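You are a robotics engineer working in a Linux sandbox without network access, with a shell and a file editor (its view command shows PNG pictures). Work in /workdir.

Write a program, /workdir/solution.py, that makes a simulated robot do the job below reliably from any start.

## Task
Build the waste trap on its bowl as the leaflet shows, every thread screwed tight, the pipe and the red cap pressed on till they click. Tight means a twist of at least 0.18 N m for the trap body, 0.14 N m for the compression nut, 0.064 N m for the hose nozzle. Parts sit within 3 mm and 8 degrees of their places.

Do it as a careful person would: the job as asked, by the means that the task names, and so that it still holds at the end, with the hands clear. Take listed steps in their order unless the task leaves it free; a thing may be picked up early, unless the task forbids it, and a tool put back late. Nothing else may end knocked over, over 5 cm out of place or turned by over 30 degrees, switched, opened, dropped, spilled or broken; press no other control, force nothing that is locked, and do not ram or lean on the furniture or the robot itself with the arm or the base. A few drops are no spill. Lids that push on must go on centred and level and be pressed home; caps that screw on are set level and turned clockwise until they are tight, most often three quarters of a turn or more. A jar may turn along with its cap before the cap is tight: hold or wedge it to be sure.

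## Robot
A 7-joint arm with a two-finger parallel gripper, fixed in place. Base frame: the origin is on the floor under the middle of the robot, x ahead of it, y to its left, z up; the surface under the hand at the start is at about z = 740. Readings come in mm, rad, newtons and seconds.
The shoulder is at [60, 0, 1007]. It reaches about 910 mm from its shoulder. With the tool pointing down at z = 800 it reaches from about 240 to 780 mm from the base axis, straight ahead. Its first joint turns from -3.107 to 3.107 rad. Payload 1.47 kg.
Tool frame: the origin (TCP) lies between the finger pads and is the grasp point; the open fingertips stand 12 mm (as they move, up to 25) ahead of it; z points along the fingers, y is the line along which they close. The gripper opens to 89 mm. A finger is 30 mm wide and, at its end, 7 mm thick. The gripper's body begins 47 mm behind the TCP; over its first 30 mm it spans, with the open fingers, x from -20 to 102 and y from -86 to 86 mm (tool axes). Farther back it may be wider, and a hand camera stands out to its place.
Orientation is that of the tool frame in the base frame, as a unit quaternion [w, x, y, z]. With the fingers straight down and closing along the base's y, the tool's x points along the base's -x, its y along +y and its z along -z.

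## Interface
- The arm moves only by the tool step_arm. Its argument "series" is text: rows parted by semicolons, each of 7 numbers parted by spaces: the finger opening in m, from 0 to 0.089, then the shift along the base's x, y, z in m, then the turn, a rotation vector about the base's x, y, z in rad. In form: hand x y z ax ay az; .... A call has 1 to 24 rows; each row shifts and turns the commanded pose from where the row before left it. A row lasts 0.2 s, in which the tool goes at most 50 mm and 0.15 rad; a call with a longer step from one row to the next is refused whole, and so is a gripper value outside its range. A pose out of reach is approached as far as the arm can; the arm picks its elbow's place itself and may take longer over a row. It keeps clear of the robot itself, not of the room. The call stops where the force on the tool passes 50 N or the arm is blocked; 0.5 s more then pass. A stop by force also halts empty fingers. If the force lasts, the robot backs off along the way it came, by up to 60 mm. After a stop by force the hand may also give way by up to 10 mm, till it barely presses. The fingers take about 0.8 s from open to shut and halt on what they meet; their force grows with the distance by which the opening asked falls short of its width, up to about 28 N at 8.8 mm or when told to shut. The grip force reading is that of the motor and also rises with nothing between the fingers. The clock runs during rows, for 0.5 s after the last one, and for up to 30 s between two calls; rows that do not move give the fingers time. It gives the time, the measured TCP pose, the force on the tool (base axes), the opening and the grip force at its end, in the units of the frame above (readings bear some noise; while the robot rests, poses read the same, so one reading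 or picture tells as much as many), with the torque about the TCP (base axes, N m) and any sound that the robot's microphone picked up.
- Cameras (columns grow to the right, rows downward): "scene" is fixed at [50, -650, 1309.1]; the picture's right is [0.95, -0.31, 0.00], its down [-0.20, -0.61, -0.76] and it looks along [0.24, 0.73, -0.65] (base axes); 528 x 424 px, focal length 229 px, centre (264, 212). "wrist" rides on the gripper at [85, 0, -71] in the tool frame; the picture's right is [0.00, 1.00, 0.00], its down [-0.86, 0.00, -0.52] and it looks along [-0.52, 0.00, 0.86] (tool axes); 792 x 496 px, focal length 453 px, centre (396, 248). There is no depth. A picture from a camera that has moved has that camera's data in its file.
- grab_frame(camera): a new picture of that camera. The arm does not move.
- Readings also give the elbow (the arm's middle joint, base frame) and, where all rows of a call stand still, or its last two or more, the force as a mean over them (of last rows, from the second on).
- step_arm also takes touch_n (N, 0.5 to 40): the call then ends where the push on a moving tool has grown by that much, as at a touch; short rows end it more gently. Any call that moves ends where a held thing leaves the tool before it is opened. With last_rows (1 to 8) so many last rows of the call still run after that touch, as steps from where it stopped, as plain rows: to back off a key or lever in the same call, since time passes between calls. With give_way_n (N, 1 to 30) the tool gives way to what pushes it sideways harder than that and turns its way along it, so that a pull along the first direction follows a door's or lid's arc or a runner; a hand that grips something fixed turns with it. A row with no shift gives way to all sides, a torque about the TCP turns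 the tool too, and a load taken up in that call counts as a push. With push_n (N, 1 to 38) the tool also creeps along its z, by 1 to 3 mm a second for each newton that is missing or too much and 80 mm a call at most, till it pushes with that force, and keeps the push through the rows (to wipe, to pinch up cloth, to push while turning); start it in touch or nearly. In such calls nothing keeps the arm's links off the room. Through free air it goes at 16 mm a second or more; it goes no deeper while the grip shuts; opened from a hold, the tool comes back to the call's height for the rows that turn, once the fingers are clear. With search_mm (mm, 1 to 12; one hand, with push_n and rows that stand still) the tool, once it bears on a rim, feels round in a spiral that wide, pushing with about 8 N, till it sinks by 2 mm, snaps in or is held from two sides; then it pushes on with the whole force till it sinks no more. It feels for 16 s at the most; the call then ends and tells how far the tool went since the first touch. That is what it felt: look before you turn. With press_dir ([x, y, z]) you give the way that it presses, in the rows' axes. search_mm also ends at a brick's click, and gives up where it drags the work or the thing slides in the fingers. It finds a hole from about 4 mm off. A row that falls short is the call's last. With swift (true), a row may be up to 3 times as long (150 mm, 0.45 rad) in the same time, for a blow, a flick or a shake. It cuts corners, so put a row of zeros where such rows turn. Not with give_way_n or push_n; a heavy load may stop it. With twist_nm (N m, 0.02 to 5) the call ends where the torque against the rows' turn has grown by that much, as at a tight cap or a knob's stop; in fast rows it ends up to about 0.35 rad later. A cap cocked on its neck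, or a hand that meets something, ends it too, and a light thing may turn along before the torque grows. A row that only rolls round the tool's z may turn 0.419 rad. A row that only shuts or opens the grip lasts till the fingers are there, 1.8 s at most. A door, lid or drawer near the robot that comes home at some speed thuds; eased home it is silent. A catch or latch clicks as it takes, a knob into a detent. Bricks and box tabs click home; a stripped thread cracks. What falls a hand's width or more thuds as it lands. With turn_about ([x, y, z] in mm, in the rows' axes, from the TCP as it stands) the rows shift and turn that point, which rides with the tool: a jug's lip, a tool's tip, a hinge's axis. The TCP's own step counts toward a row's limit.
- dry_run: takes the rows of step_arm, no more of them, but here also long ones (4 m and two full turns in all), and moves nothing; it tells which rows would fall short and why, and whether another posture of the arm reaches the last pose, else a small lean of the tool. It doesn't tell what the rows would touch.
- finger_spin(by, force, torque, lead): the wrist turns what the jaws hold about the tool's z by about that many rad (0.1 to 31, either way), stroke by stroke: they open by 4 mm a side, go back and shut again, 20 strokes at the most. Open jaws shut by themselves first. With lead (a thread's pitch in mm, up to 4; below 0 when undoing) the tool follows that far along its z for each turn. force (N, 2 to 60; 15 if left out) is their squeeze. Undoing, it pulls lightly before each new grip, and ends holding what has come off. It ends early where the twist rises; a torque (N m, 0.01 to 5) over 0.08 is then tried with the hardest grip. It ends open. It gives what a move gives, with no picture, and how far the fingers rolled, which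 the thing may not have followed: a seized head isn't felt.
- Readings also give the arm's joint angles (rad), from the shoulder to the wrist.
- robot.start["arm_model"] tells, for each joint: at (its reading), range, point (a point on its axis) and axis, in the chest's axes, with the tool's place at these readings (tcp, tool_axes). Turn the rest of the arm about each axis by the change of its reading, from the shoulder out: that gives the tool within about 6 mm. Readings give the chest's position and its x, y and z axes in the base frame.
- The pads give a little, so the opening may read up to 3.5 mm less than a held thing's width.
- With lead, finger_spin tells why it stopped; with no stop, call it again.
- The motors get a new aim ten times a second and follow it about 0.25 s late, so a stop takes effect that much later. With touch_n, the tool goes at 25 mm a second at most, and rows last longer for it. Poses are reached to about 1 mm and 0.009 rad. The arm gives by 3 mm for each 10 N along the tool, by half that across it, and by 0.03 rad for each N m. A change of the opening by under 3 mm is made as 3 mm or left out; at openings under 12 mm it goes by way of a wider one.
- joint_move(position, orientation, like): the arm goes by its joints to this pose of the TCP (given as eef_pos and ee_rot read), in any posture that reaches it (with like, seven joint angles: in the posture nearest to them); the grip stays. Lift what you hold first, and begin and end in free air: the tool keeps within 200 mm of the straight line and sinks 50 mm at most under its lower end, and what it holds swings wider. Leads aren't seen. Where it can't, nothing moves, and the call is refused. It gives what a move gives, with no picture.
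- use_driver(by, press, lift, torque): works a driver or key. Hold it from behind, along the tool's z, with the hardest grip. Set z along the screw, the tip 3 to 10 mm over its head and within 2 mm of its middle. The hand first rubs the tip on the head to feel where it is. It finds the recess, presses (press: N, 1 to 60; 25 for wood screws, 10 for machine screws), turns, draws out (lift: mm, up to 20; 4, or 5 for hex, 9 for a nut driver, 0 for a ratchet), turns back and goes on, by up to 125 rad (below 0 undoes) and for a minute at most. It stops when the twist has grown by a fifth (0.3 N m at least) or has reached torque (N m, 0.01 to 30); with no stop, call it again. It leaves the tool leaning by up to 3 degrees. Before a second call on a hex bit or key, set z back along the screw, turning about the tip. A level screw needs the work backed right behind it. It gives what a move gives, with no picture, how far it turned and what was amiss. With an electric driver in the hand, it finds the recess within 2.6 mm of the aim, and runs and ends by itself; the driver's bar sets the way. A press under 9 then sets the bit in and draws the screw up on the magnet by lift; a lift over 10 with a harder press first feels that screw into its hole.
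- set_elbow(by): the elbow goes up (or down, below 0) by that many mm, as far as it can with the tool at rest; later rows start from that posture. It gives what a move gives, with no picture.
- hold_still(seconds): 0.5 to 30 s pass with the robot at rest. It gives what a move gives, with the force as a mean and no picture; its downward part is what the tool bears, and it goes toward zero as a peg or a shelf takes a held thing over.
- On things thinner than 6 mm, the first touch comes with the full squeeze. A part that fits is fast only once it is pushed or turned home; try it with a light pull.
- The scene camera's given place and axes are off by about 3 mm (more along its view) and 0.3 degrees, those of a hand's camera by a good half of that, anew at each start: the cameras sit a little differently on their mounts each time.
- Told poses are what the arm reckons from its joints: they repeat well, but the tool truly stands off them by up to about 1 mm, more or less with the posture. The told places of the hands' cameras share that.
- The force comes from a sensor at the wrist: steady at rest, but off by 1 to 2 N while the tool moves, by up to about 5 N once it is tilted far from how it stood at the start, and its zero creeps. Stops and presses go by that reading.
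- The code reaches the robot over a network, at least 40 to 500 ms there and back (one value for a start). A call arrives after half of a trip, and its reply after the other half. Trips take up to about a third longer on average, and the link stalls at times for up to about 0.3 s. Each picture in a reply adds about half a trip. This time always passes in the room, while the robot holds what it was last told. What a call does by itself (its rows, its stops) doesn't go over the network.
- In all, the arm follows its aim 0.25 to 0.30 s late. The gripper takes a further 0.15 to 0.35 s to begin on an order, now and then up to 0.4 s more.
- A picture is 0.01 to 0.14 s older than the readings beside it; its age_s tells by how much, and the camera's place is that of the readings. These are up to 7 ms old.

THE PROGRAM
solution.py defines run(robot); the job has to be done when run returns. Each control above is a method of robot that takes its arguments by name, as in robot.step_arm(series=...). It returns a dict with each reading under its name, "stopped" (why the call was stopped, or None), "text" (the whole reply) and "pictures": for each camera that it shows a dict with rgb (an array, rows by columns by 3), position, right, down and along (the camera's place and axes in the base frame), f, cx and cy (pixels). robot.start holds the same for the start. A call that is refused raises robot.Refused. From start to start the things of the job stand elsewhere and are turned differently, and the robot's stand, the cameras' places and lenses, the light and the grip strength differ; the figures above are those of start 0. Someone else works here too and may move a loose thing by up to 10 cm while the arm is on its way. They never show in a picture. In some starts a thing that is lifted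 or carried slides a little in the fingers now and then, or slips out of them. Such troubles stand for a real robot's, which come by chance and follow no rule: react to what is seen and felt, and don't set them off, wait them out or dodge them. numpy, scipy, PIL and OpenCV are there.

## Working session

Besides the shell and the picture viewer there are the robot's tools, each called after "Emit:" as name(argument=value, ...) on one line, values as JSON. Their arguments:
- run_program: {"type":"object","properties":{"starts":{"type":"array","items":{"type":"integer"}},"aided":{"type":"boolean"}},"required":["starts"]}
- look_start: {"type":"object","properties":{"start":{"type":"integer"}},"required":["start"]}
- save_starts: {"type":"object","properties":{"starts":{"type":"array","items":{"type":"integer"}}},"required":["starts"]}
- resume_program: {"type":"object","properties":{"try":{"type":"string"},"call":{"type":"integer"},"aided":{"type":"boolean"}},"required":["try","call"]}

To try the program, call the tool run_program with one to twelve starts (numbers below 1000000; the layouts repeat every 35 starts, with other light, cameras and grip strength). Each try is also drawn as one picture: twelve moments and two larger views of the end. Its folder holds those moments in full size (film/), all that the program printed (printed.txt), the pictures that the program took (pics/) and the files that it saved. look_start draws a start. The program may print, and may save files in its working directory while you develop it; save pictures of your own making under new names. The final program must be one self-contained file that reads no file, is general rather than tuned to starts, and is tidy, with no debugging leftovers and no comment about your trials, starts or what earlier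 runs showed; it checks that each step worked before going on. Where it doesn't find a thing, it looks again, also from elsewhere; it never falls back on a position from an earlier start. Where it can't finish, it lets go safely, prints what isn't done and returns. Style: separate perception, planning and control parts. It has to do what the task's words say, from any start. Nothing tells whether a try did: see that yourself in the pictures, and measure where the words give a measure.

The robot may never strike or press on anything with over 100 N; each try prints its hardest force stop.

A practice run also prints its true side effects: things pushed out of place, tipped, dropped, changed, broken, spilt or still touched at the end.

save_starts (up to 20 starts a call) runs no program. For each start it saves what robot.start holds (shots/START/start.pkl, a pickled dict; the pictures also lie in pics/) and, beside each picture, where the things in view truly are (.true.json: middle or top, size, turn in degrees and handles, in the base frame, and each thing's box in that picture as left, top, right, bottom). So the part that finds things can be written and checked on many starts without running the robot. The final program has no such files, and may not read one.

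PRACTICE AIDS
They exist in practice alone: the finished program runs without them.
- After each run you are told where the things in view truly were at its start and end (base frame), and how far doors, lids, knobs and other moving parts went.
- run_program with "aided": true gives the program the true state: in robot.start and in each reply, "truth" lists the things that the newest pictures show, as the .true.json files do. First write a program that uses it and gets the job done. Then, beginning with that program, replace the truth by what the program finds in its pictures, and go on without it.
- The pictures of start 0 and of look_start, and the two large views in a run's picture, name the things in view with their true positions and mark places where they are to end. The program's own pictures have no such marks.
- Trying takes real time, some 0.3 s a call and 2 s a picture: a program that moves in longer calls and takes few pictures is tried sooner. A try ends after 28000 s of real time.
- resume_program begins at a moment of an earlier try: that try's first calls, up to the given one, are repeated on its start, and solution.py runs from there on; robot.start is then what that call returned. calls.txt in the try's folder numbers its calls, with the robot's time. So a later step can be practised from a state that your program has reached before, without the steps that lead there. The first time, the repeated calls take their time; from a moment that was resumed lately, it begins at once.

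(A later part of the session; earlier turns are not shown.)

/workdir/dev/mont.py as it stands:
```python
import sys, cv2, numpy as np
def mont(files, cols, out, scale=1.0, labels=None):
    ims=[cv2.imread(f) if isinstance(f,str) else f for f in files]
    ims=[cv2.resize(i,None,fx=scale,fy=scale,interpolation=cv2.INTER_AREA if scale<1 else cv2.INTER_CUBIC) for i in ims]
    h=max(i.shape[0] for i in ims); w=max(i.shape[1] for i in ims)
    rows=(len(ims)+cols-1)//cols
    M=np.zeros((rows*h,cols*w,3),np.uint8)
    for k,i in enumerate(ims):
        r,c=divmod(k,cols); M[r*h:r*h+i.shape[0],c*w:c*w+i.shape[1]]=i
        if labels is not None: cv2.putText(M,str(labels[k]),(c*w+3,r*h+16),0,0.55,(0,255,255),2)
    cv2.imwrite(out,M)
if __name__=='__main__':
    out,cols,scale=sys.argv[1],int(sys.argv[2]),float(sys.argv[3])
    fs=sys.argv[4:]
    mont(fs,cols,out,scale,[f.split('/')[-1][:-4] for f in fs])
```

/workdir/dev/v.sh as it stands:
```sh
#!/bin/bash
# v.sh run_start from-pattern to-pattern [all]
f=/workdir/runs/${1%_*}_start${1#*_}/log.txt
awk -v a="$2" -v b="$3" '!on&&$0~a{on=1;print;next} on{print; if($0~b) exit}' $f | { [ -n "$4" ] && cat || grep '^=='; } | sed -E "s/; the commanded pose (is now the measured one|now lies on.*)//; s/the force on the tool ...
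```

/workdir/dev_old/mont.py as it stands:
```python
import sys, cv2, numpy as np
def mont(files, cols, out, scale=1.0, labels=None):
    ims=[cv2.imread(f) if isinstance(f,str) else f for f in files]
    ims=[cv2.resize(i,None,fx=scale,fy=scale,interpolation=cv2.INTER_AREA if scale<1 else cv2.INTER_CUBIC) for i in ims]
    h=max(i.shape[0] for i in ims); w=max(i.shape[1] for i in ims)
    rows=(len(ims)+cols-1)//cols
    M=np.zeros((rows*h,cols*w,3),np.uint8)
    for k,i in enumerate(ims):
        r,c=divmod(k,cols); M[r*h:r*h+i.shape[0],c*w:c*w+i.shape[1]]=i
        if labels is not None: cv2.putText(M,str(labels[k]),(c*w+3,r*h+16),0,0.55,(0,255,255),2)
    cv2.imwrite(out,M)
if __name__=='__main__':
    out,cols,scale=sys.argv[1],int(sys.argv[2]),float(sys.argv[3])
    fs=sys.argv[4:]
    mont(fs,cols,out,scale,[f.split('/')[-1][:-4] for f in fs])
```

```bash
cd /workdir; cat dev/src/26_parts.py
```

```text
class Evidence:
    """Where a picture speaks for (+1) or against (-1) a part being there, and where it can't tell (0)."""

    def __init__(self, picture, part, world):
        self.picture, self.part, self.tower = picture, part, world.tower()
        painted = picture.painted(part.paint)
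        open_to_trap = ~self.blind(self.tower)
        if part.ring:       # the trap has none of a ring's paint, so a ring shows even in front of it
            open_to_trap |= cv2.dilate(painted.astype(np.uint8), np.ones((11, 11), np.uint8)) > 0
        known = picture.free & open_to_trap & ~self.blind(world.others(part), world.outline)
        murky = (picture.tones.max(-1) < np.log(50)) | (picture.paints == Paint.BROWN) & (part.paint == Paint.RED)
        self.signs = (np.where(painted, 1, np.where(murky, 0, -1)) * known).astype(np.float32)

    def blind(self, things, outline=None):
        """The pixels that show one of some things, or what lies beyond the table's outline."""
        picture = self.picture
        pixels = np.stack(np.meshgrid(*(np.arange(1.5, n, 4) for n in picture.size)), -1)
        eye, ends = picture.camera.p, picture.on_level(pixels, TABLE).reshape(-1, 3)
        blind = np.zeros(len(ends), bool) if outline is None else inside_by(outline, ends) < 4
        for shape, pose in things:
            near = np.linalg.norm(np.cross(pose.apply(shape.middle) - eye, unit(ends - eye)), axis=1) < shape.radius + 2
            blind[near] |= shape.hides(pose.local(ends[near]), pose.local(eye))
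        blind = cv2.dilate(blind.reshape(pixels.shape[:2]).astype(np.uint8), np.ones((3, 3), np.uint8))
        return cv2.resize(blind, tuple(picture.size), interpolation=cv2.INTER_NEAREST) > 0

    def field(self):
        """Distance from the painted patches (pixels, below 0 inside), its gradient, and the signs."""
        painted = cv2.medianBlur((self.signs > 0).astype(np.uint8), 3 if self.part.ring else 5)
        outside, inside = (np.minimum(cv2.distanceTransform(mask, cv2.DIST_L2, 5), 1e3) for mask in (1 - painted, painted))
        distance = cv2.GaussianBlur(outside - inside, (0, 0), 1.0)
        return np.dstack([distance, *np.gradient(distance)[::-1], np.abs(self.signs)])

    def outline_equations(self, pose, reach):
        """Rows, misses and weights that draw the part's outline onto the border of the paint."""
        picture = self.picture
        points = pose.apply(self.part.shape.outline(pose.local(picture.camera.p), 2 * edge_spacing(picture, pose)))
        points = points[picture.shows(picture.project(points))]
        if not len(points):
            return np.zeros((0, 6)), np.zeros(0), np.zeros(0)
        pixels = picture.project(points)
        found = picture.sample(self.field, pixels[None])[0]
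        distance, normals = found[:, 0], unit(found[:, 1:3])
        known = picture.sample(self.field, (pixels - (distance[:, None] - 2) * normals)[None])[0, :, 3]
        pull, reach = edge_gradients(picture, points, normals), reach * self.scale(pose.p)
        return np.hstack([pull, np.cross(points - pose.p, pull)]), -distance, known * found[:, 3] / (reach ** 2 + distance ** 2)

    def scale(self, point):
        """Pixels to the mm at a point."""
        return self.picture.f / max(self.picture.camera.local(point)[2], 30)

    def patch(self, pixel, cell, cells):
        """The signs round a pixel, averaged on a square grid of so many cells."""
        side = int(round(cell * cells))
        move = np.array([[1, 0, (side - 1) / 2 - pixel[0]], [0, 1, (side - 1) / 2 - pixel[1]]])
        return cv2.resize(cv2.warpAffine(self.signs, move, (side, side)), (cells, cells), interpolation=cv2.INTER_AREA)

    def stencils(self, poses, pixel, fineness):
        """For each pose, weights on a grid round a pixel: positive on the part, negative next to it."""
        shape = self.part.shape
        spacing, cells = shape.radius / fineness, int(2.7 * fineness) + 6
        cell = spacing * self.scale(poses.apply([shape.middle])[:, 0].mean(0))
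        pixels = self.picture.project(poses.apply(shape.cloud(0.8 * spacing)))
        at = np.clip(((pixels - pixel) / cell + cells / 2).astype(int), 0, cells - 1)
        masks = np.zeros((len(poses), cells, cells), np.uint8)
        masks[np.arange(len(poses))[:, None], at[..., 1], at[..., 0]] = 1
        rim = np.ones((2 * (fineness // 7) + 1,) * 2, np.uint8)
        around = np.array([cv2.dilate(mask, rim) for mask in masks]) - masks
        inner, outer = (m / np.maximum(m.sum((1, 2), keepdims=True), 1) for m in (masks, around))
        return ((inner - outer) / 2).astype(np.float32), cell

    def agreement(self, pose):
        """How well the part's outline at this pose agrees (-1 to 1), and the share of it that could be judged."""
        pixel = self.picture.project(pose.apply(self.part.shape.middle))
        if np.any(np.abs(pixel - self.picture.centre) > self.picture.size):
            return 0.0, 0.0
        (stencil,), cell = self.stencils(Pose.stack([pose]), pixel, 40)
        patch = self.patch(pixel, cell, len(stencil))
        judged = np.sum(np.abs(stencil * patch))
        return np.sum(stencil * patch) / max(judged, 1e-6), judged

    def blobs(self):
        """Patches of the part's paint that are large enough: their middles and their reach, in pixels."""
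        shape, mask = self.part.shape, (self.signs > 0).astype(np.uint8)
        scale = self.picture.f / (self.picture.camera.p[2] - TABLE)
        width = np.ones((int(3.5 * scale) + 1,) * 2, np.uint8)
        mask = cv2.morphologyEx(mask, cv2.MORPH_CLOSE if self.part.ring else cv2.MORPH_OPEN, width)
        boxes = cv2.connectedComponentsWithStats(mask)[2][1:]
        least = (shape.radius * scale) ** 2 * (0.25 if self.part.ring else 0.5)
        return [(np.array([x + w / 2, y + h / 2]) - 0.5, max(w, h) / 2) for x, y, w, h, area in boxes if area > least]

    def levels(self, pixel):
        """The heights at which to try the part's lowest point. A ring may also hang anywhere on the trap."""
        if not self.part.ring:
            return [TABLE + SLAB / 2]
        heights = TABLE + np.arange(40, 200, 14.0)
        apart = clearance(self.picture.on_level(pixel, heights[:, None])[:, None], self.tower)
        return [*floors(self.part), *heights[apart < self.part.shape.radius]]

    def guesses(self, pixel, reach):
        """Resting poses whose outline fits best at a blob, the best first."""
        shape, turns = self.part.shape, rest_turns(self.part)
        points = shape.cloud(6) - shape.middle
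        lift = -np.min(turns[:, 2] @ points.T, 1)
        found = []
        for floor in self.levels(pixel):
            for first in range(0, len(turns), 200):
                R, heights = turns[first:first + 200], floor + lift[first:first + 200, None]
                poses = Pose(self.picture.on_level(pixel, heights) - R @ shape.middle, R)
                stencils, cell = self.stencils(poses, pixel, 14)
                slack = int(np.clip(reach / cell - 6, 6, 60))
                patch = self.patch(pixel, cell, stencils.shape[1] + 2 * slack)
                for k, stencil in enumerate(stencils):
                    _, score, _, at = cv2.minMaxLoc(cv2.matchTemplate(patch, stencil, cv2.TM_CCORR))
                    found.append((score, R[k], heights[k], pixel + (np.array(at) - slack) * cell))
        found.sort(key=lambda item: -item[0])
        kept = []
        for score, R, height, middle in found[:400]:
            columns = [0, 2] if self.part.keyed else [2]
            if score > 0.25 and all(np.abs(R - other.R)[:, columns].max() > 0.4 for other in kept):
                kept.append(Pose(self.picture.on_level(middle, height) - R @ shape.middle, R))
        return kept[:12]


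@functools.lru_cache(maxsize=None)
def rest_turns(part):
    """Rotations that cover all the ways in which a part may lie."""
    axes = []
    for tilt in deg(np.arange(0, 76 if part.ring else 181, 15)):
        count = max(1, int(round(2 * np.pi * np.sin(tilt) / deg(15))))
        axes.extend(np.sin(tilt) * heading(2 * np.pi * np.arange(count) / count) + np.cos(tilt) * UP)
    rolls = yawed(deg(np.arange(0, 360, 18 if part.keyed else 360)))
    return np.concatenate([swing(UP, axis) @ rolls for axis in axes])


@dataclass
class Sighting:
    pose: Pose
    outline: float      # agreement of the outline with the paint
    sharpness: float    # share of the edges that were found
    merit: float        # for choosing among sightings of one part

    @property
    def good(self):
        return self.outline > 0.5 and self.sharpness > 0.25


ROUGH = doubt((15, 15, 10), (0.3, 0.3, 0.3))
CLOSE = doubt((2, 2, 2), (0.06, 0.06, 0.06))
SEATED = doubt((1.5, 1.5, 1), (0.01, 0.01, 0.06))
TURNING = doubt((0.3, 0.3, 0.3), (1e-4, 1e-4, 0.05))
LEVEL = doubt((4, 4, 0.4), (1e-4, 1e-4, 0.1))


def floors(part):
    """The heights at which a part may stand: table, board, and for a ring its peg."""
    return TABLE + np.array([0, SLAB, PEG] if part.ring else [0, SLAB])


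def draw_in(guess, evidences, firmness):
    """Moves a rough guess till its outline lies on the border of the paint."""
    pose = guess
    for reach in (6, 5, 4, 3, 2, 1.5, 1, 1):
        found = [evidence.outline_equations(pose, reach) for evidence in evidences]
        pose = fit_step(pose, guess, firmness, *(np.concatenate(column) for column in zip(*found)))
    return pose


def edge_support(shape, pose, pictures, covers):
    """How many of a shape's edges the pictures bear out, less those they don't, in lengths of its girth."""
    weights = np.concatenate([edge_equations(picture, shape, pose, 1.5, covers)[2] for picture in pictures])
    return np.sum(weights - 0.3) / sum(2 * np.pi * shape.radius / edge_spacing(picture, pose) for picture in pictures)


def appraise(part, guess, evidences, covers, firmness, reaches=(4, 3, 2, 1.5)):
    """Fits a part's edges from a close guess, and tells how well the pictures bear the result out."""
    pictures = [evidence.picture for evidence in evidences]
    pose, sharpness = refine(part.shape, guess, pictures, firmness, reaches, covers)
    agreement, judged = np.array([evidence.agreement(pose) for evidence in evidences]).T
    outline = np.sum(agreement * judged) / max(judged.sum(), 0.45 * len(evidences))
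    return Sighting(pose, outline, sharpness, outline + 0.4 * edge_support(part.shape, pose, pictures, covers))


def paint_share(part, pose, pictures, covers):
    """The share of a part's surface in view that has its paint."""
    shape, votes = part.shape, []
    for picture in pictures:
        eye = pose.local(picture.camera.p)
        points = shape.cloud(max(2, round(shape.radius / 12)))
        points = points + 0.3 * unit(eye - points)
        points = pose.apply(points[~shape.hides(points, eye)])
        for other, at in covers:
            points = points[~other.hides(at.local(points), at.local(picture.camera.p))]
        pixels = picture.project(points)
        u, v = np.round(pixels[picture.shows(pixels)]).astype(int).T
        votes.extend(picture.painted(part.paint)[v, u])
    return np.sum(votes) / (len(votes) + 10)


def sight_mounted(part, guess, pictures, tower):
    """Fits a part that is on the trap, where its outline doesn't stand out from a plain ground."""
    pose, sharpness = refine(part.shape, guess, pictures, doubt((2, 2, 2), (0.1, 0.1, 0.15)), (9, 6, 4, 3, 2, 1.5), tower)
    share = paint_share(part, pose, pictures, tower)
    return Sighting(pose, share, sharpness, share + 0.4 * edge_support(part.shape, pose, pictures, tower))


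def alike(part, a, b, within):
    columns = [0, 2] if part.keyed else [2]
    return np.abs(a.R - b.R)[:, columns].max() < within and np.linalg.norm(a.p - b.p) < 40 * within


def sightings_from(part, guesses, evidences, covers, world):
    """Works rough guesses out. One that stands nearly on end is also tried squarely on each floor."""
    shape, drawn = part.shape, []
    for guess in guesses:
        pose = draw_in(guess, evidences, ROUGH)
        if not any(alike(part, pose, other, 0.08) for other in drawn):
            drawn.append(pose)
    found = [appraise(part, pose, evidences, covers, CLOSE) for pose in drawn]
    best = max(found, key=lambda sighting: sighting.outline, default=None)
    if best is not None and abs(best.pose.axis[2]) > 0.75 and part is not INLET:
        centre, points = best.pose.apply(shape.middle), best.pose.apply(shape.cloud(6))
        propped = world.from_slab_edges(points).min() < 3 or clearance(points, world.obstacles(part)) < 3
        for floor, axis in itertools.product(floors(part), (UP,) if part.ring else (UP, -UP)):
            R = swing(best.pose.axis, axis) @ best.pose.R
            guess = Pose([*centre[:2], floor + shape.height / 2] - R @ shape.middle, R)
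            found.append(appraise(part, draw_in(guess, evidences, LEVEL), evidences, covers, LEVEL))
            found[-1].merit += 0.05 if propped else 0.2
    for sighting in found:
        gap = world.gap(part, sighting.pose)
        sighting.merit -= 0.03 * max(abs(gap) - 2, 0) * (gap < 0 or not part.ring)
    return [sighting for sighting in found if sighting.good and -8 < world.gap(part, sighting.pose) < 25]


def search(part, pictures, world):
    """Looks for a loose part all over some pictures. Gives the best sighting, or None."""
    covers, last = world.covers(part), world.loose.get(part)
    evidences = [Evidence(picture, part, world) for picture in pictures]
    blobs = [(evidence, *blob) for evidence in evidences for blob in evidence.blobs()]

    def cut(evidence, pixel, reach):
        """How badly the frame, the fingers and other things cut into the view of a blob."""
        seen = np.abs(evidence.patch(pixel, max(reach, 8) / 3, 8)).mean()
        return 1 - seen + 0.1 * np.linalg.norm(pixel - evidence.picture.centre) / evidence.picture.f

    done, sightings = [], []
    for evidence, pixel, reach in sorted(blobs, key=lambda blob: cut(*blob)):
        place = evidence.picture.on_level(pixel, TABLE + 25)
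        if any(flat_distance(place, other) < part.shape.radius + 10 for other in done):
            continue
        done.append(place)
        views = sorted((e for e in evidences if e.picture.shows(e.picture.project(place))),
                       key=lambda e: cut(e, e.picture.project(place), reach))[:3] or [evidence]
        near = [(shape, pose) for shape, pose in covers if flat_distance(pose.p, place) < shape.radius + 120]
        known = [last] if last is not None and flat_distance(last.p, place) < 1.5 * part.shape.radius + 15 else []
        sightings += sightings_from(part, known + evidence.guesses(pixel, reach), views, near, world)
    return max(sightings, key=lambda sighting: sighting.merit, default=None)


def read_hold(part, hold, tool, picture):
    """How a part truly sits in the fingers. Flat pads let it slide and turn between them, but no more."""
    shape, last, sideways, by_wall = part.shape, tool @ hold, tool.R[:, 1], part.by_wall(picture.opening)
    along = last.axis if abs(sideways @ last.axis) < 0.7 else tool.axis
    axes = np.column_stack([unit(np.cross(sideways, along)), unit(sideways - along * (sideways @ along)), along])
    firmness = doubt((2, 1.5, 1.5), (0.1, 0.1, 0.1), axes) if by_wall else doubt((2.5, 0.25, 2), (0.005, 0.06, 0.1), axes)
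    pads = tool.p + 18 * tool.axis

    def merit(fit):
        pose, sharpness = fit
        moved = np.linalg.norm(pose.apply(shape.middle) - last.apply(shape.middle)) + 20 * angle_between(pose.axis, last.axis)
        return sharpness + 0.5 * paint_share(part, pose, [picture], [(fingers(round(picture.opening)), tool)]) - 0.004 * moved

    def best_of(guesses):
        return max((refine(shape, guess, [picture], firmness, (10, 7, 5, 3, 2, 1.5)) for guess in guesses), key=merit)

    near = best_of(last.shifted(axes @ [x, 0, z]) for x, z in ((0, 0), (-3.5, 0), (3.5, 0), (0, -3.5), (0, 3.5)))
    slides = [last.turned(turn(angle * sideways), pads).shifted(tool.R @ [x, 0, z])
              for angle in deg([-24, -12, 0, 12, 24]) for x in (-8, -4, 0, 4, 8) for z in (-4, 0, 4, 8)]
    slides += [last.turned(turn(angle * tool.R[:, 0]), pads) for angle in deg([-24, -16, -8, 8, 16, 24]) if by_wall]
    far = best_of(sorted(slides, key=lambda guess: -refine(shape, guess, [picture], firmness, (5,))[1])[:4])
    return tool.inverse() @ (far if merit(far) > merit(near) + 0.05 else near)[0]
```

```bash
cd /workdir; W=220 dev/v.sh 053_1 "======== sealing" "END" | head -70; echo; W=220 dev/v.sh 053_4 "======== sealing" "END" | head -50
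```

```text
= ======== sealing ring call 0 cpu 0
= find_loose(sealing ring) #0 t=0
= survey() #1 t=1
= read_layout([pic1 pic2 pic3 pic4 ..] 88.8) -> True cpu4
= search(inlet pipe [pic1 pic2 pic3 pic4 ..]) -> S(<[687.4 246.3 772.5] t88.6 y-96.6> o0.91 s0.53 m1.09) mid[729.3 217.6 765.2] true@0:[732.0, 217.0, 764.0] t90 y83.0 z[721.0, 806.0] cpu11
= search(trap body [pic1 pic2 pic3 pic4 ..]) -> S(<[262.9 643.6 752.9] t0.0 y11.6> o0.93 s0.44 m1.34) mid[275.7 646.2 787.9] true@0:[277.0, 647.0, 787.0] t0 y-78.0 z[752.0, 822.0] cpu15
= search(nut [pic1 pic2 pic3 pic4 ..]) -> S(<[231.3 735.7 752.9] t0.0 y-2.8> o0.86 s0.51 m1.29) mid[231.4 735.7 761.9] true@0:[232.0, 737.0, 761.0] t0 y-51.0 z[752.0, 770.0] cpu4
= search(hose nozzle [pic1 pic2 pic3 pic4 ..]) -> S(<[597.7 233.7 753.4] t1.2 y-3.2> o0.86 s0.47 m1.10) mid[598. 233.5 770.4] true@0:[599.0, 234.0, 769.0] t0 y163.0 z[752.0, 786.0] cpu4
= search(red cap [pic1 pic2 pic3 pic4 ..]) -> S(<[616.3 330.4 752.7] t11.1 y-0.8> o0.97 s0.56 m1.13) mid[617.1 331.4 759.1] true@0:[618.0, 332.0, 758.0] t0 y-55.0 z[752.0, 765.0]
= search(sealing ring [pic1 pic2 pic3 pic4 ..]) -> S(<[221.3 528.1 766. ] t0.0 y1.1> o0.70 s0.66 m1.34) mid[221.4 528.1 768. ] true@0:[222.0, 529.0, 768.0] t0 y-51.0 z[766.0, 770.0] cpu4
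= search(flat washer [pic1 pic2 pic3 pic4 ..]) -> S(<[631.3 172.4 766.4] t0.0 y-4.6> o0.79 s0.57 m1.13) mid[631.3 172.4 768.4] true@0:[633.0, 172.0, 768.0] t0 y-35.0 z[766.0, 770.0]
= search(washer [pic1 pic2 pic3 pic4 ..]) -> S(<[158.6 605.9 766.8] t0.0 y-1.4> o0.89 s0.51 m1.32) mid[158.6 605.9 770.3] true@0:[160.0, 607.0, 769.0] t0 y-51.0 z[766.0, 773.0]
= search(sealing ring [pic12 pic13]) -> S(<[221.7 528.7 765.9] t0.0 y-1.6> o0.81 s0.54 m1.31) mid[221.8 528.7 767.9] true@0:[222.0, 529.0, 768.0] t0 y-51.0 z[766.0, 770.0]
= find_loose -> <[221.7 528.7 765.9] t0.0 y-1.6> 
= transfer() -> T(G(w10/15 <[0. -21.2 34.8] t158.0 y90.0>) rest None) 
= pick(G(w10/15 <[0. -21.2 34.8] t158.0 y90.0>)) #44 t=81
= recheck(sealing ring pic14) -> <[222.1 528.9 765.8] t0.0 y-1.6> mid[222.2 528.9 767.8] true@0:[222.0, 529.0, 768.0] t0 y-51.0 z[766.0, 770.0]
= close_on() -> None 
= read_hold() -> <[0.4 -22.6 31.5] t163.2 y90.0> true@0:[222.0, 528.0, 794.0] t4 y-51.0 z[790.0, 799.0]
= set_on() #56 t=100
= hover() #56 t=100
= carry() -> True 
= read_hold() -> <[0.1 -22.6 31.8] t162.2 y90.0> true@0:[401.0, 406.0, 825.0] t2 y-93.0 z[822.0, 828.0]
= track_stand() -> True <[402.2 407.5 739.4] t0.0 y-148.5>true@0:[403.0, 407.0, 770.0] t0 y-148.0 z[740.0, 801.0]
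= INJECT
= hover SETBACK it has left the fingers
= set_on SETBACK it has left the fingers
= recover() #63 t=118
= inspect(sealing ring) #65 t=120
= track_stand() -> True <[402.5 407.7 739.9] t0.0 y-148.6>true@0:[403.0, 407.0, 770.0] t0 y-148.0 z[740.0, 801.0]
= read_on_trap() -> None true@0:[443.0, 405.0, 777.0] t59 y-101.0 z[749.0, 805.0]
= find_loose(sealing ring) #74 t=129
= search(sealing ring [pic19 pic20]) -> None true@0:[443.0, 405.0, 777.0] t59 y-101.0 z[749.0, 805.0]
= search(flat washer [pic21 pic22]) -> None true@0:[633.0, 172.0, 768.0] t0 y-35.0 z[766.0, 770.0]
= search(sealing ring [pic21 pic22]) -> None true@0:[443.0, 405.0, 777.0] t59 y-101.0 z[749.0, 805.0]
= survey() #91 t=148
= read_layout([pic23 pic24 pic25 pic26 ..] 88.5) -> True cpu3
= search(inlet pipe [pic23 pic24 pic25 pic26 ..]) -> S(<[687.9 246.5 772.1] t88.9 y-96.6> o0.92 s0.53 m1.12) mid[729.8 217.6 765.5] true@0:[732.0, 217.0, 764.0] t90 y83.0 z[721.0, 806.0] cpu6
= search(trap body [pic23 pic24 pic25 pic26 ..]) -> S(<[262.7 644. 753. ] t0.0 y11.7> o0.91 s0.43 m1.32) mid[275.4 646.6 788. ] true@0:[277.0, 647.0, 787.0] t0 y-78.0 z[752.0, 822.0] cpu11
= search(nut [pic23 pic24 pic25 pic26 ..]) -> S(<[231.1 736.2 752.6] t0.0 y-7.5> o0.84 s0.51 m1.21) mid[231.2 736.2 761.6] true@0:[232.0, 737.0, 761.0] t0 y-51.0 z[752.0, 770.0] cpu3
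= search(hose nozzle [pic23 pic24 pic25 pic26 ..]) -> S(<[598.6 233. 752.2] t0.0 y128.6> o0.79 s0.46 m1.20) mid[598.6 233. 769.2] true@0:[599.0, 234.0, 769.0] t0 y163.0 z[752.0, 786.0] cpu4
= search(red cap [pic23 pic24 pic25 pic26 ..]) -> S(<[617.1 331.9 752.1] t0.0 y-1.5> o0.95 s0.62 m1.34) mid[617.1 331.9 758.6] true@0:[618.0, 332.0, 758.0] t0 y-55.0 z[752.0, 765.0]
= search(sealing ring [pic23 pic24 pic25 pic26 ..]) -> None true@0:[443.0, 405.0, 777.0] t59 y-101.0 z[749.0, 805.0]
= search(flat washer [pic23 pic24 pic25 pic26 ..]) -> S(<[631.5 172.8 766.2] t0.0 y3.8> o0.86 s0.59 m1.17) mid[631.5 172.8 768.2] true@0:[633.0, 172.0, 768.0] t0 y-35.0 z[766.0, 770.0]
= search(washer [pic23 pic24 pic25 pic26 ..]) -> S(<[158.5 606. 767. ] t0.0 y-1.5> o0.90 s0.52 m1.35) mid[158.5 606. 770.5] true@0:[159.0, 607.0, 769.0] t0 y-51.0 z[766.0, 773.0]
= survey() #124 t=184
= read_layout([pic34 pic35 pic36 pic37 ..] 88.5) -> True cpu4
= search(inlet pipe [pic34 pic35 pic36 pic37 ..]) -> S(<[688. 246.2 771.6] t88.4 y-96.5> o0.91 s0.53 m1.08) mid[730. 217.5 764.5] true@0:[732.0, 217.0, 764.0] t90 y83.0 z[721.0, 806.0] cpu10
= search(trap body [pic34 pic35 pic36 pic37 ..]) -> S(<[262.8 644. 752.9] t0.0 y11.7> o0.93 s0.44 m1.35) mid[275.6 646.6 787.9] true@0:[277.0, 647.0, 787.0] t0 y-78.0 z[752.0, 822.0] cpu11
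= search(nut [pic34 pic35 pic36 pic37 ..]) -> S(<[231.4 736.3 752.9] t0.0 y-3.2> o0.85 s0.51 m1.28) mid[231.6 736.3 761.9] true@0:[232.0, 737.0, 761.0] t0 y-51.0 z[752.0, 770.0] cpu3
= search(hose nozzle [pic34 pic35 pic36 pic37 ..]) -> S(<[599.1 233.2 752.2] t0.0 y-0.3> o0.90 s0.45 m1.32) mid[599.1 233.2 769.2] true@0:[599.0, 234.0, 769.0] t0 y163.0 z[752.0, 786.0]
= search(red cap [pic34 pic35 pic36 pic37 ..]) -> S(<[617.5 331.5 752. ] t0.0 y-3.8> o0.98 s0.69 m1.40) mid[617.5 331.5 758.5] true@0:[618.0, 332.0, 758.0] t0 y-55.0 z[752.0, 765.0]
= search(sealing ring [pic34 pic35 pic36 pic37 ..]) -> None true@0:[443.0, 405.0, 777.0] t59 y-101.0 z[749.0, 805.0]
= search(flat washer [pic34 pic35 pic36 pic37 ..]) -> S(<[631.7 172.2 766.2] t0.0 y-7.0> o0.79 s0.58 m1.14) mid[631.7 172.2 768.2] true@0:[633.0, 172.0, 768.0] t0 y-35.0 z[766.0, 770.0]
= search(washer [pic34 pic35 pic36 pic37 ..]) -> S(<[158.1 606.8 766.2] t0.0 y-8.0> o0.91 s0.53 m1.38) mid[158.1 606.8 769.7] true@0:[159.0, 607.0, 769.0] t0 y-51.0 z[766.0, 773.0]
= find_loose SETBACK it is not to be seen
= recover() #157 t=248
= inspect(sealing ring) #159 t=281
= track_stand() -> True <[402.3 407.5 739.8] t0.0 y-148.5>true@0:[403.0, 407.0, 770.0] t0 y-148.0 z[740.0, 801.0]
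= read_on_trap() -> None true@0:[443.0, 405.0, 777.0] t59 y-101.0 z[749.0, 805.0]
= find_loose(sealing ring) #167 t=290
= search(sealing ring [pic47 pic48]) -> None true@0:[443.0, 405.0, 777.0] t59 y-101.0 z[749.0, 805.0]
= search(flat washer [pic49 pic50]) -> None true@0:[633.0, 172.0, 768.0] t0 y-35.0 z[766.0, 770.0]
= search(sealing ring [pic49 pic50]) -> None true@0:[443.0, 405.0, 777.0] t59 y-101.0 z[749.0, 805.0]
= survey() #184 t=309
= read_layout([pic51 pic52 pic53 pic54 ..] 88.5) -> True cpu4
= search(inlet pipe [pic51 pic52 pic53 pic54 ..]) -> S(<[687.9 246.1 772.5] t89.0 y-96.5> o0.92 s0.53 m1.12) mid[729.9 217.3 765.6] true@0:[732.0, 217.0, 764.0] t90 y83.0 z[721.0, 806.0] cpu6
= search(trap body [pic51 pic52 pic53 pic54 ..]) -> S(<[262.7 644. 753.1] t0.0 y12.0> o0.91 s0.42 m1.31) mid[275.5 646.7 788.1] true@0:[277.0, 647.0, 787.0] t0 y-78.0 z[752.0, 822.0] cpu12
= search(nut [pic51 pic52 pic53 pic54 ..]) -> S(<[231. 736.1 753.8] t0.3 y-5.0> o0.86 s0.54 m1.24) mid[231.2 736.1 762.8] true@0:[232.0, 737.0, 761.0] t0 y-51.0 z[752.0, 770.0] cpu3
= search(hose nozzle [pic51 pic52 pic53 pic54 ..]) -> S(<[598.9 233.2 752.3] t0.0 y0.7> o0.79 s0.44 m1.19) mid[598.9 233.2 769.3] true@0:[599.0, 234.0, 769.0] t0 y163.0 z[752.0, 786.0] cpu4

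= ======== sealing ring call 0 cpu 0
= find_loose(sealing ring) #0 t=0
= survey() #1 t=1
= read_layout([pic1 pic2 pic3 pic4 ..] 88.8) -> True cpu4
= search(inlet pipe [pic1 pic2 pic3 pic4 ..]) -> S(<[499. 303.5 772.8] t84.7 y-16.4> o0.95 s0.56 m1.16) mid[535.8 339.4 772.1] true@0:[536.0, 340.0, 771.0] t84 y164.0 z[729.0, 812.0] cpu8
= search(trap body [pic1 pic2 pic3 pic4 ..]) -> S(<[219.1 707.1 752.8] t0.0 y-25.9> o0.95 s0.52 m1.35) mid[230.8 701.4 787.8] true@0:[230.0, 702.0, 787.0] t0 y-116.0 z[752.0, 822.0] cpu13
= search(nut [pic1 pic2 pic3 pic4 ..]) -> S(<[25. 743.3 751.2] t19.0 y-4.2> o0.82 s0.55 m1.25) mid[22.9 745.2 759.7] true@0:[22.0, 746.0, 758.0] t19 y-62.0 z[737.0, 778.0] cpu4
= search(hose nozzle [pic1 pic2 pic3 pic4 ..]) -> S(<[569.7 217.1 752.3] t0.0 y2.4> o0.88 s0.51 m1.39) mid[569.7 217.1 769.3] true@0:[570.0, 218.0, 769.0] t0 y-82.0 z[752.0, 786.0] cpu4
= search(red cap [pic1 pic2 pic3 pic4 ..]) -> S(<[337.5 243.1 752.2] t0.0 y1.0> o0.96 s0.67 m1.24) mid[337.5 243.1 758.7] true@0:[338.0, 243.0, 758.0] t0 y104.0 z[752.0, 765.0]
= search(sealing ring [pic1 pic2 pic3 pic4 ..]) -> S(<[94.3 558.6 765.9] t0.0 y2.3> o0.73 s0.64 m1.33) mid[94.4 558.6 767.9] true@0:[94.0, 559.0, 768.0] t0 y-40.0 z[766.0, 770.0] cpu4
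= search(flat washer [pic1 pic2 pic3 pic4 ..]) -> S(<[491.8 165. 766. ] t0.0 y-7.1> o0.88 s0.63 m1.29) mid[491.8 165. 768. ] true@0:[492.0, 164.0, 768.0] t0 y-44.0 z[766.0, 770.0]
= search(washer [pic1 pic2 pic3 pic4 ..]) -> S(<[17.8 623.5 766.4] t0.0 y-6.8> o0.95 s0.54 m1.44) mid[17.8 623.5 769.9] true@0:[18.0, 624.0, 769.0] t0 y-40.0 z[766.0, 773.0]
= search(sealing ring [pic12 pic13]) -> S(<[94.4 558.8 765.4] t0.0 y4.4> o0.85 s0.56 m1.38) mid[94.6 558.8 767.4] true@0:[94.0, 559.0, 768.0] t0 y-40.0 z[766.0, 770.0]
= find_loose -> <[94.4 558.8 765.4] t0.0 y4.4> 
= transfer() -> T(G(w10/15 <[-0. 21.2 34.8] t158.0 y58.1>) rest None) 
= pick(G(w10/15 <[-0. 21.2 34.8] t158.0 y58.1>)) #44 t=74
= recheck(sealing ring pic14) -> <[94.2 559.1 765.5] t0.0 y4.4> mid[94.3 559.1 767.5] true@0:[94.0, 559.0, 768.0] t0 y-40.0 z[766.0, 770.0]
= close_on() -> None 
= read_hold() -> <[0.6 20.9 34.3] t157.6 y58.1> true@0:[95.0, 559.0, 791.0] t0 y-40.0 z[789.0, 793.0]
= set_on() #56 t=94
= hover() #56 t=94
= carry() -> True 
= read_hold() -> <[0.5 21.8 34.1] t158.2 y58.0> true@0:[271.0, 393.0, 825.0] t1 y-61.0 z[823.0, 827.0]
= track_stand() -> True <[270.4 394.8 739.7] t0.0 y-121.6>true@0:[270.0, 395.0, 770.0] t0 y-122.0 z[740.0, 801.0]
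= INJECT
= hover SETBACK it has left the fingers
= set_on SETBACK it has left the fingers
= recover() #63 t=115
= find_loose(sealing ring) #65 t=117
= search(flat washer [pic17 pic18]) -> None true@0:[492.0, 164.0, 768.0] t0 y-44.0 z[766.0, 770.0]
= search(sealing ring [pic17 pic18]) -> None true@0:[285.0, 354.0, 775.0] t51 y-59.0 z[749.0, 801.0]
= search(sealing ring [pic19 pic20]) -> None true@0:[285.0, 354.0, 775.0] t51 y-59.0 z[749.0, 801.0]
= survey() #83 t=137
= read_layout([pic21 pic22 pic23 pic24 ..] 88.3) -> True cpu4
= search(inlet pipe [pic21 pic22 pic23 pic24 ..]) -> S(<[499. 304. 772.3] t84.6 y-16.4> o0.95 s0.58 m1.19) mid[535.8 339.8 771.6] true@0:[536.0, 340.0, 771.0] t84 y164.0 z[729.0, 812.0] cpu13
= search(trap body [pic21 pic22 pic23 pic24 ..]) -> S(<[219.4 707.3 752.6] t0.0 y-25.6> o0.94 s0.52 m1.30) mid[231.1 701.6 787.6] true@0:[231.0, 702.0, 787.0] t0 y-115.0 z[752.0, 822.0] cpu11
= search(nut [pic21 pic22 pic23 pic24 ..]) -> S(<[25.3 743.8 750.7] t19.1 y2.6> o0.82 s0.55 m1.25) mid[23.2 745.7 759.2] true@0:[22.0, 746.0, 758.0] t19 y-62.0 z[737.0, 778.0]
= search(hose nozzle [pic21 pic22 pic23 pic24 ..]) -> S(<[569.7 217.4 752.8] t0.0 y-0.5> o0.86 s0.52 m1.37) mid[569.7 217.4 769.8] true@0:[570.0, 218.0, 769.0] t0 y-82.0 z[752.0, 786.0] cpu4
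= search(red cap [pic21 pic22 pic23 pic24 ..]) -> S(<[337.8 243. 752.1] t0.0 y-8.5> o0.98 s0.72 m1.27) mid[337.8 243. 758.6] true@0:[338.0, 243.0, 758.0] t0 y104.0 z[752.0, 765.0]
= search(sealing ring [pic21 pic22 pic23 pic24 ..]) -> None true@0:[285.0, 354.0, 775.0] t51 y-59.0 z[749.0, 801.0]
= search(flat washer [pic21 pic22 pic23 pic24 ..]) -> S(<[492.1 164.7 766.4] t0.0 y-2.3> o0.84 s0.66 m1.28) mid[492.1 164.7 768.4] true@0:[492.0, 164.0, 768.0] t0 y-44.0 z[766.0, 770.0]
= search(washer [pic21 pic22 pic23 pic24 ..]) -> S(<[18.2 623.3 766.4] t0.0 y-7.0> o0.93 s0.55 m1.36) mid[18.2 623.3 769.9] true@0:[18.0, 623.0, 769.0] t0 y-40.0 z[766.0, 773.0]
= survey() #117 t=180
= read_layout([pic32 pic33 pic34 pic35 ..] 88.3) -> True cpu4
= search(inlet pipe [pic32 pic33 pic34 pic35 ..]) -> S(<[499.1 303.5 772.7] t84.7 y-16.4> o0.95 s0.57 m1.16) mid[535.9 339.4 772.1] true@0:[536.0, 340.0, 771.0] t84 y164.0 z[729.0, 812.0] cpu10
= search(trap body [pic32 pic33 pic34 pic35 ..]) -> S(<[219.6 707.4 752.7] t0.0 y-25.7> o0.95 s0.53 m1.36) mid[231.3 701.7 787.7] true@0:[231.0, 702.0, 787.0] t0 y-115.0 z[752.0, 822.0] cpu12
= search(nut [pic32 pic33 pic34 pic35 ..]) -> S(<[25.4 743.2 751.6] t19.3 y-4.9> o0.80 s0.55 m1.22) mid[23.3 745.1 760.1] true@0:[22.0, 746.0, 758.0] t19 y-62.0 z[737.0, 778.0] cpu4
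= search(hose nozzle [pic32 pic33 pic34 pic35 ..]) -> S(<[569.8 217.5 752.2] t0.0 y2.8> o0.86 s0.51 m1.38) mid[569.8 217.5 769.2] true@0:[570.0, 218.0, 769.0] t0 y-82.0 z[752.0, 786.0] cpu5
= search(red cap [pic32 pic33 pic34 pic35 ..]) -> S(<[337.8 243.3 752.2] t0.0 y-138.4> o0.97 s0.65 m1.22) mid[337.8 243.3 758.7] true@0:[338.0, 243.0, 758.0] t0 y104.0 z[752.0, 765.0]
= search(sealing ring [pic32 pic33 pic34 pic35 ..]) -> None true@0:[285.0, 354.0, 775.0] t51 y-59.0 z[749.0, 801.0]
```

```bash
cd /workdir; cat dev/pk.py; cat /tmp/t7.py; cat dev/src/10_shapes.py | sed -n 130,230p
```

```text
import pickle,cv2,numpy as np,sys,glob
sys.path.insert(0,'/workdir/dev')
from mont import mont
def path(run,k): a,b=run.split('_'); return f'/workdir/runs/{a}_start{b}/p{k:03d}.pk'
def raw(run,k): return pickle.load(open(path(run,k),'rb'))
def img(run,k): return cv2.imdecode(raw(run,k)['png'],1)
def picture(run,k,world=None):
    import trap,wrap as dev
    d=raw(run,k); w=world or trap.World()
    g=None if world else dev.restore(w,d['state'])
    d['rgb']=cv2.imdecode(d['png'],1); p=trap.Picture(d,w.lens,trap.Pose(*d['tool']),d['w']); p.rgb=d['rgb']; p.truth=d['truth']; p.grasp=g
    return p,w
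if __name__=='__main__':
    crop=None; args=sys.argv[3:]
    if args[0].startswith('c'): crop=list(map(int,args[0][1:].split(','))); args=args[1:]
    ims=[img(a.split(':')[0],int(a.split(':')[1]))[:,:,::-1] for a in args]
    if crop: ims=[i[crop[1]:crop[3],crop[0]:crop[2]] for i in ims]
    mont([np.ascontiguousarray(i) for i in ims],int(sys.argv[1]),'/workdir/out/m.png',float(sys.argv[2]),args)
import sys,pickle; sys.path.insert(0,'/workdir/dev')
import wrap as dev, time
from pk import picture
from trap import *
for run,ks,part in (('044_19',(18,19),SEAL),('044_19',(20,21),SEAL),('044_19',(46,47),SEAL),('044_24',(75,76),GASKET),('044_24',(71,72),GASKET)):
    p,w=picture(run,ks[0]); P=[p]+[picture(run,k,w)[0] for k in ks[1:]]
    t0=time.time(); s=search(part,P,w); t=P[-1].truth[part.name]
    print(run,ks,dev.fmt(s),s and s.pose.apply(part.shape.middle),t['centre'],t['tilt'],f'{time.time()-t0:.1f}s')
    if s:
        pl=Planner(Chain(pickle.load(open(f'/workdir/shots/{run[4:]}/start.pkl','rb'))),w); w.loose[part]=s.pose
        T=pl.transfer(part,s.pose,pl.chain.solve(Pose.stack([P[-1].tool]))[0][0]); print('  ',dev.fmt(T),T and dev.fmt(T.grasp.tool(s.pose)))
        self.pieces = pieces
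        points = np.concatenate([piece.cloud(8) for piece in pieces])
        self.middle = (points.min(0) + points.max(0)) / 2
        self.radius = np.linalg.norm(points - self.middle, axis=1).max()
        self.height = points[:, 2].max()
        self.clouds = {}

    def cloud(self, spacing):
        if spacing not in self.clouds:
            self.clouds[spacing] = np.concatenate([piece.cloud(spacing) for piece in self.pieces])
        return self.clouds[spacing]

    def distance(self, points):
        return np.min([piece.distance(points) for piece in self.pieces], 0)

    def hides(self, points, eye):
        return np.any([piece.hits(points, eye) for piece in self.pieces], 0)

    def edges(self, eye, spacing):
        """Points, tangents and outward normals of the edges that show from the eye."""
        columns = zip(*(piece.edges(eye, spacing) for piece in self.pieces))
        points, tangents, normals = (np.concatenate(column) for column in columns)
        seen = ~self.hides(points + 0.15 * normals, eye)
        return points[seen], tangents[seen], normals[seen]

    def outline(self, eye, spacing):
        """Points of the edges behind which the background shows."""
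        points, _, normals = self.edges(eye, spacing)
        beside = points + 0.3 * normals
        return points[~self.hides(beside, 2 * beside - eye)]


def joined(*things):
    """One shape from pairs of shape and pose."""
    pieces = []
    for shape, pose in things:
        for piece in map(copy.copy, shape.pieces):
            piece.frame = pose @ piece.frame
            pieces.append(piece)
    return Shape(*pieces)


def clearance(points, things, limit=60.0):
    """For each set of points, the least distance to any of the things, up to a limit."""
    least = np.full(points.shape[:-1], limit)
    for shape, pose in things:
        near = np.sum((points - pose.apply(shape.middle)) ** 2, -1) < (shape.radius + limit) ** 2
        if near.any():
            least[near] = np.minimum(least[near], shape.distance(pose.local(points[near])))
    return least.min(-1)


def sideways(height):
    """The frame of a lathe whose axis runs along x at this height."""
    return Pose([0, 0, height], pitched(deg(90)))


def peg(x, y, *steps):
    """A peg on a parts board, from its steps' radii and top heights."""
    profile, floor = [(0, SLAB)], SLAB
    for radius, top in steps:
        profile += [(radius, floor), (radius, top)]
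        floor = top
    return Lathe(profile + [(0, floor)], Pose([x, y, 0]))


TABLE = 740.0       # height of the table top
SLAB = 12.0         # thickness of the boards and of the stand's plate

BOWL = Shape(Lathe([(0, 12), (28.9, 12), (28.9, 27.9), (37.9, 27.9), (37.9, 28), (28.9, 28), (28.9, 46), (23.8, 46),
                    (23.8, 60.2), (23, 61), (20.8, 61), (20.8, 19.6), (0, 19.6)]))
SEALING_RING = Shape(Lathe([(25.3, 0), (28, 0), (28.9, 0.9), (28.9, 3.1), (28, 4), (25.3, 4), (24.4, 3.1), (24.4, 0.9)]))
BODY = Shape(Lathe([(24.7, 0), (29.9, 0), (29.9, 14), (26.9, 14), (26.9, 52.5), (24.8, 54), (24.8, 70), (23.2, 70),
                    (23.2, 66.2), (20.1, 66.2), (20.1, 14), (24.7, 14)]),
             Lathe([(15, 24), (18.9, 24), (18.9, 41.8), (21.9, 41.8), (21.9, 56), (16.7, 56), (16.7, 45), (15, 45)],
                   sideways(33)))
BLUE_WASHER = Shape(Lathe([(20, 0), (22.4, 0), (22.7, 6.5), (22.2, 7), (20.5, 7), (20, 6.5)]))
NUT = Shape(Lathe([(25.6, 0), (28.3, 0), (28.3, 16.5), (27, 18), (21.5, 18), (20.6, 17), (20.6, 15), (25.6, 15)]))
PIPE = Shape(Lathe([(17, 0), (19, 0), (19.9, 1), (19.9, 76), (27.3, 76), (27.3, 90), (23.5, 90), (23.5, 80), (17, 80)]),
             Lathe([(0, 18), (9.5, 18), (9.5, 60), (0, 60)], sideways(52)),
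             Lathe([(0, 42.5), (10.9, 45), (10.9, 70.5), (9.5, 72), (7.3, 72), (7.3, 55), (0, 55)], Pose([66, 0, 0])))
NOZZLE = Shape(Lathe([(11.3, 0), (14.3, 0), (14.3, 13), (13.2, 14), (10.4, 14), (10.4, 23.8), (9, 24.2), (9, 33.1),
                      (8.2, 34), (6.4, 34), (6.4, 12), (11.3, 12)]))
CAP = Shape(Lathe([(8.7, 0), (11.8, 0), (11.8, 11.8), (7, 12.6), (0, 13), (0, 10), (8.7, 10)]))
FLAT_WASHER = Shape(Lathe([(18.3, 0), (22.9, 0), (22.9, 4), (18.3, 4)]))

PLATE = Shape(Block((-70, 70), (-70, 70), (0, SLAB)))
LUG = Shape(Block((37, 51.3), (-7, 7), (14, 28)))
STAND = Shape(*BOWL.pieces, *PLATE.pieces, *LUG.pieces)
BOARD = Shape(Block((-115, 115), (-140, 140), (0, SLAB)))
TRAP_PEGS = Shape(peg(50, -70, (28.5, 26), (23.5, 28)), peg(-50, -70, (22.5, 26), (19, 28)))
INLET_PEGS = Shape(peg(60, -70, (22.5, 26), (17.3, 28)), peg(33, 64, (16, 38)))
LEAF = Shape(Block((-210, 210), (0, 3), (0, 282), Pose([0, -96.5, 0], turn(deg(-20) * X))))
LEAFLET = Shape(*LEAF.pieces, Block((-210, 210), (-3, 0), (0, 282), Pose([0, 96.5, 0], turn(deg(20) * X))))
```

```bash
cd /workdir; python3 dev/pk.py 2 1.0 053_1:17 053_1:19 053_1:20 053_4:17 053_4:18 053_4:19
```

```text
(no output)
```

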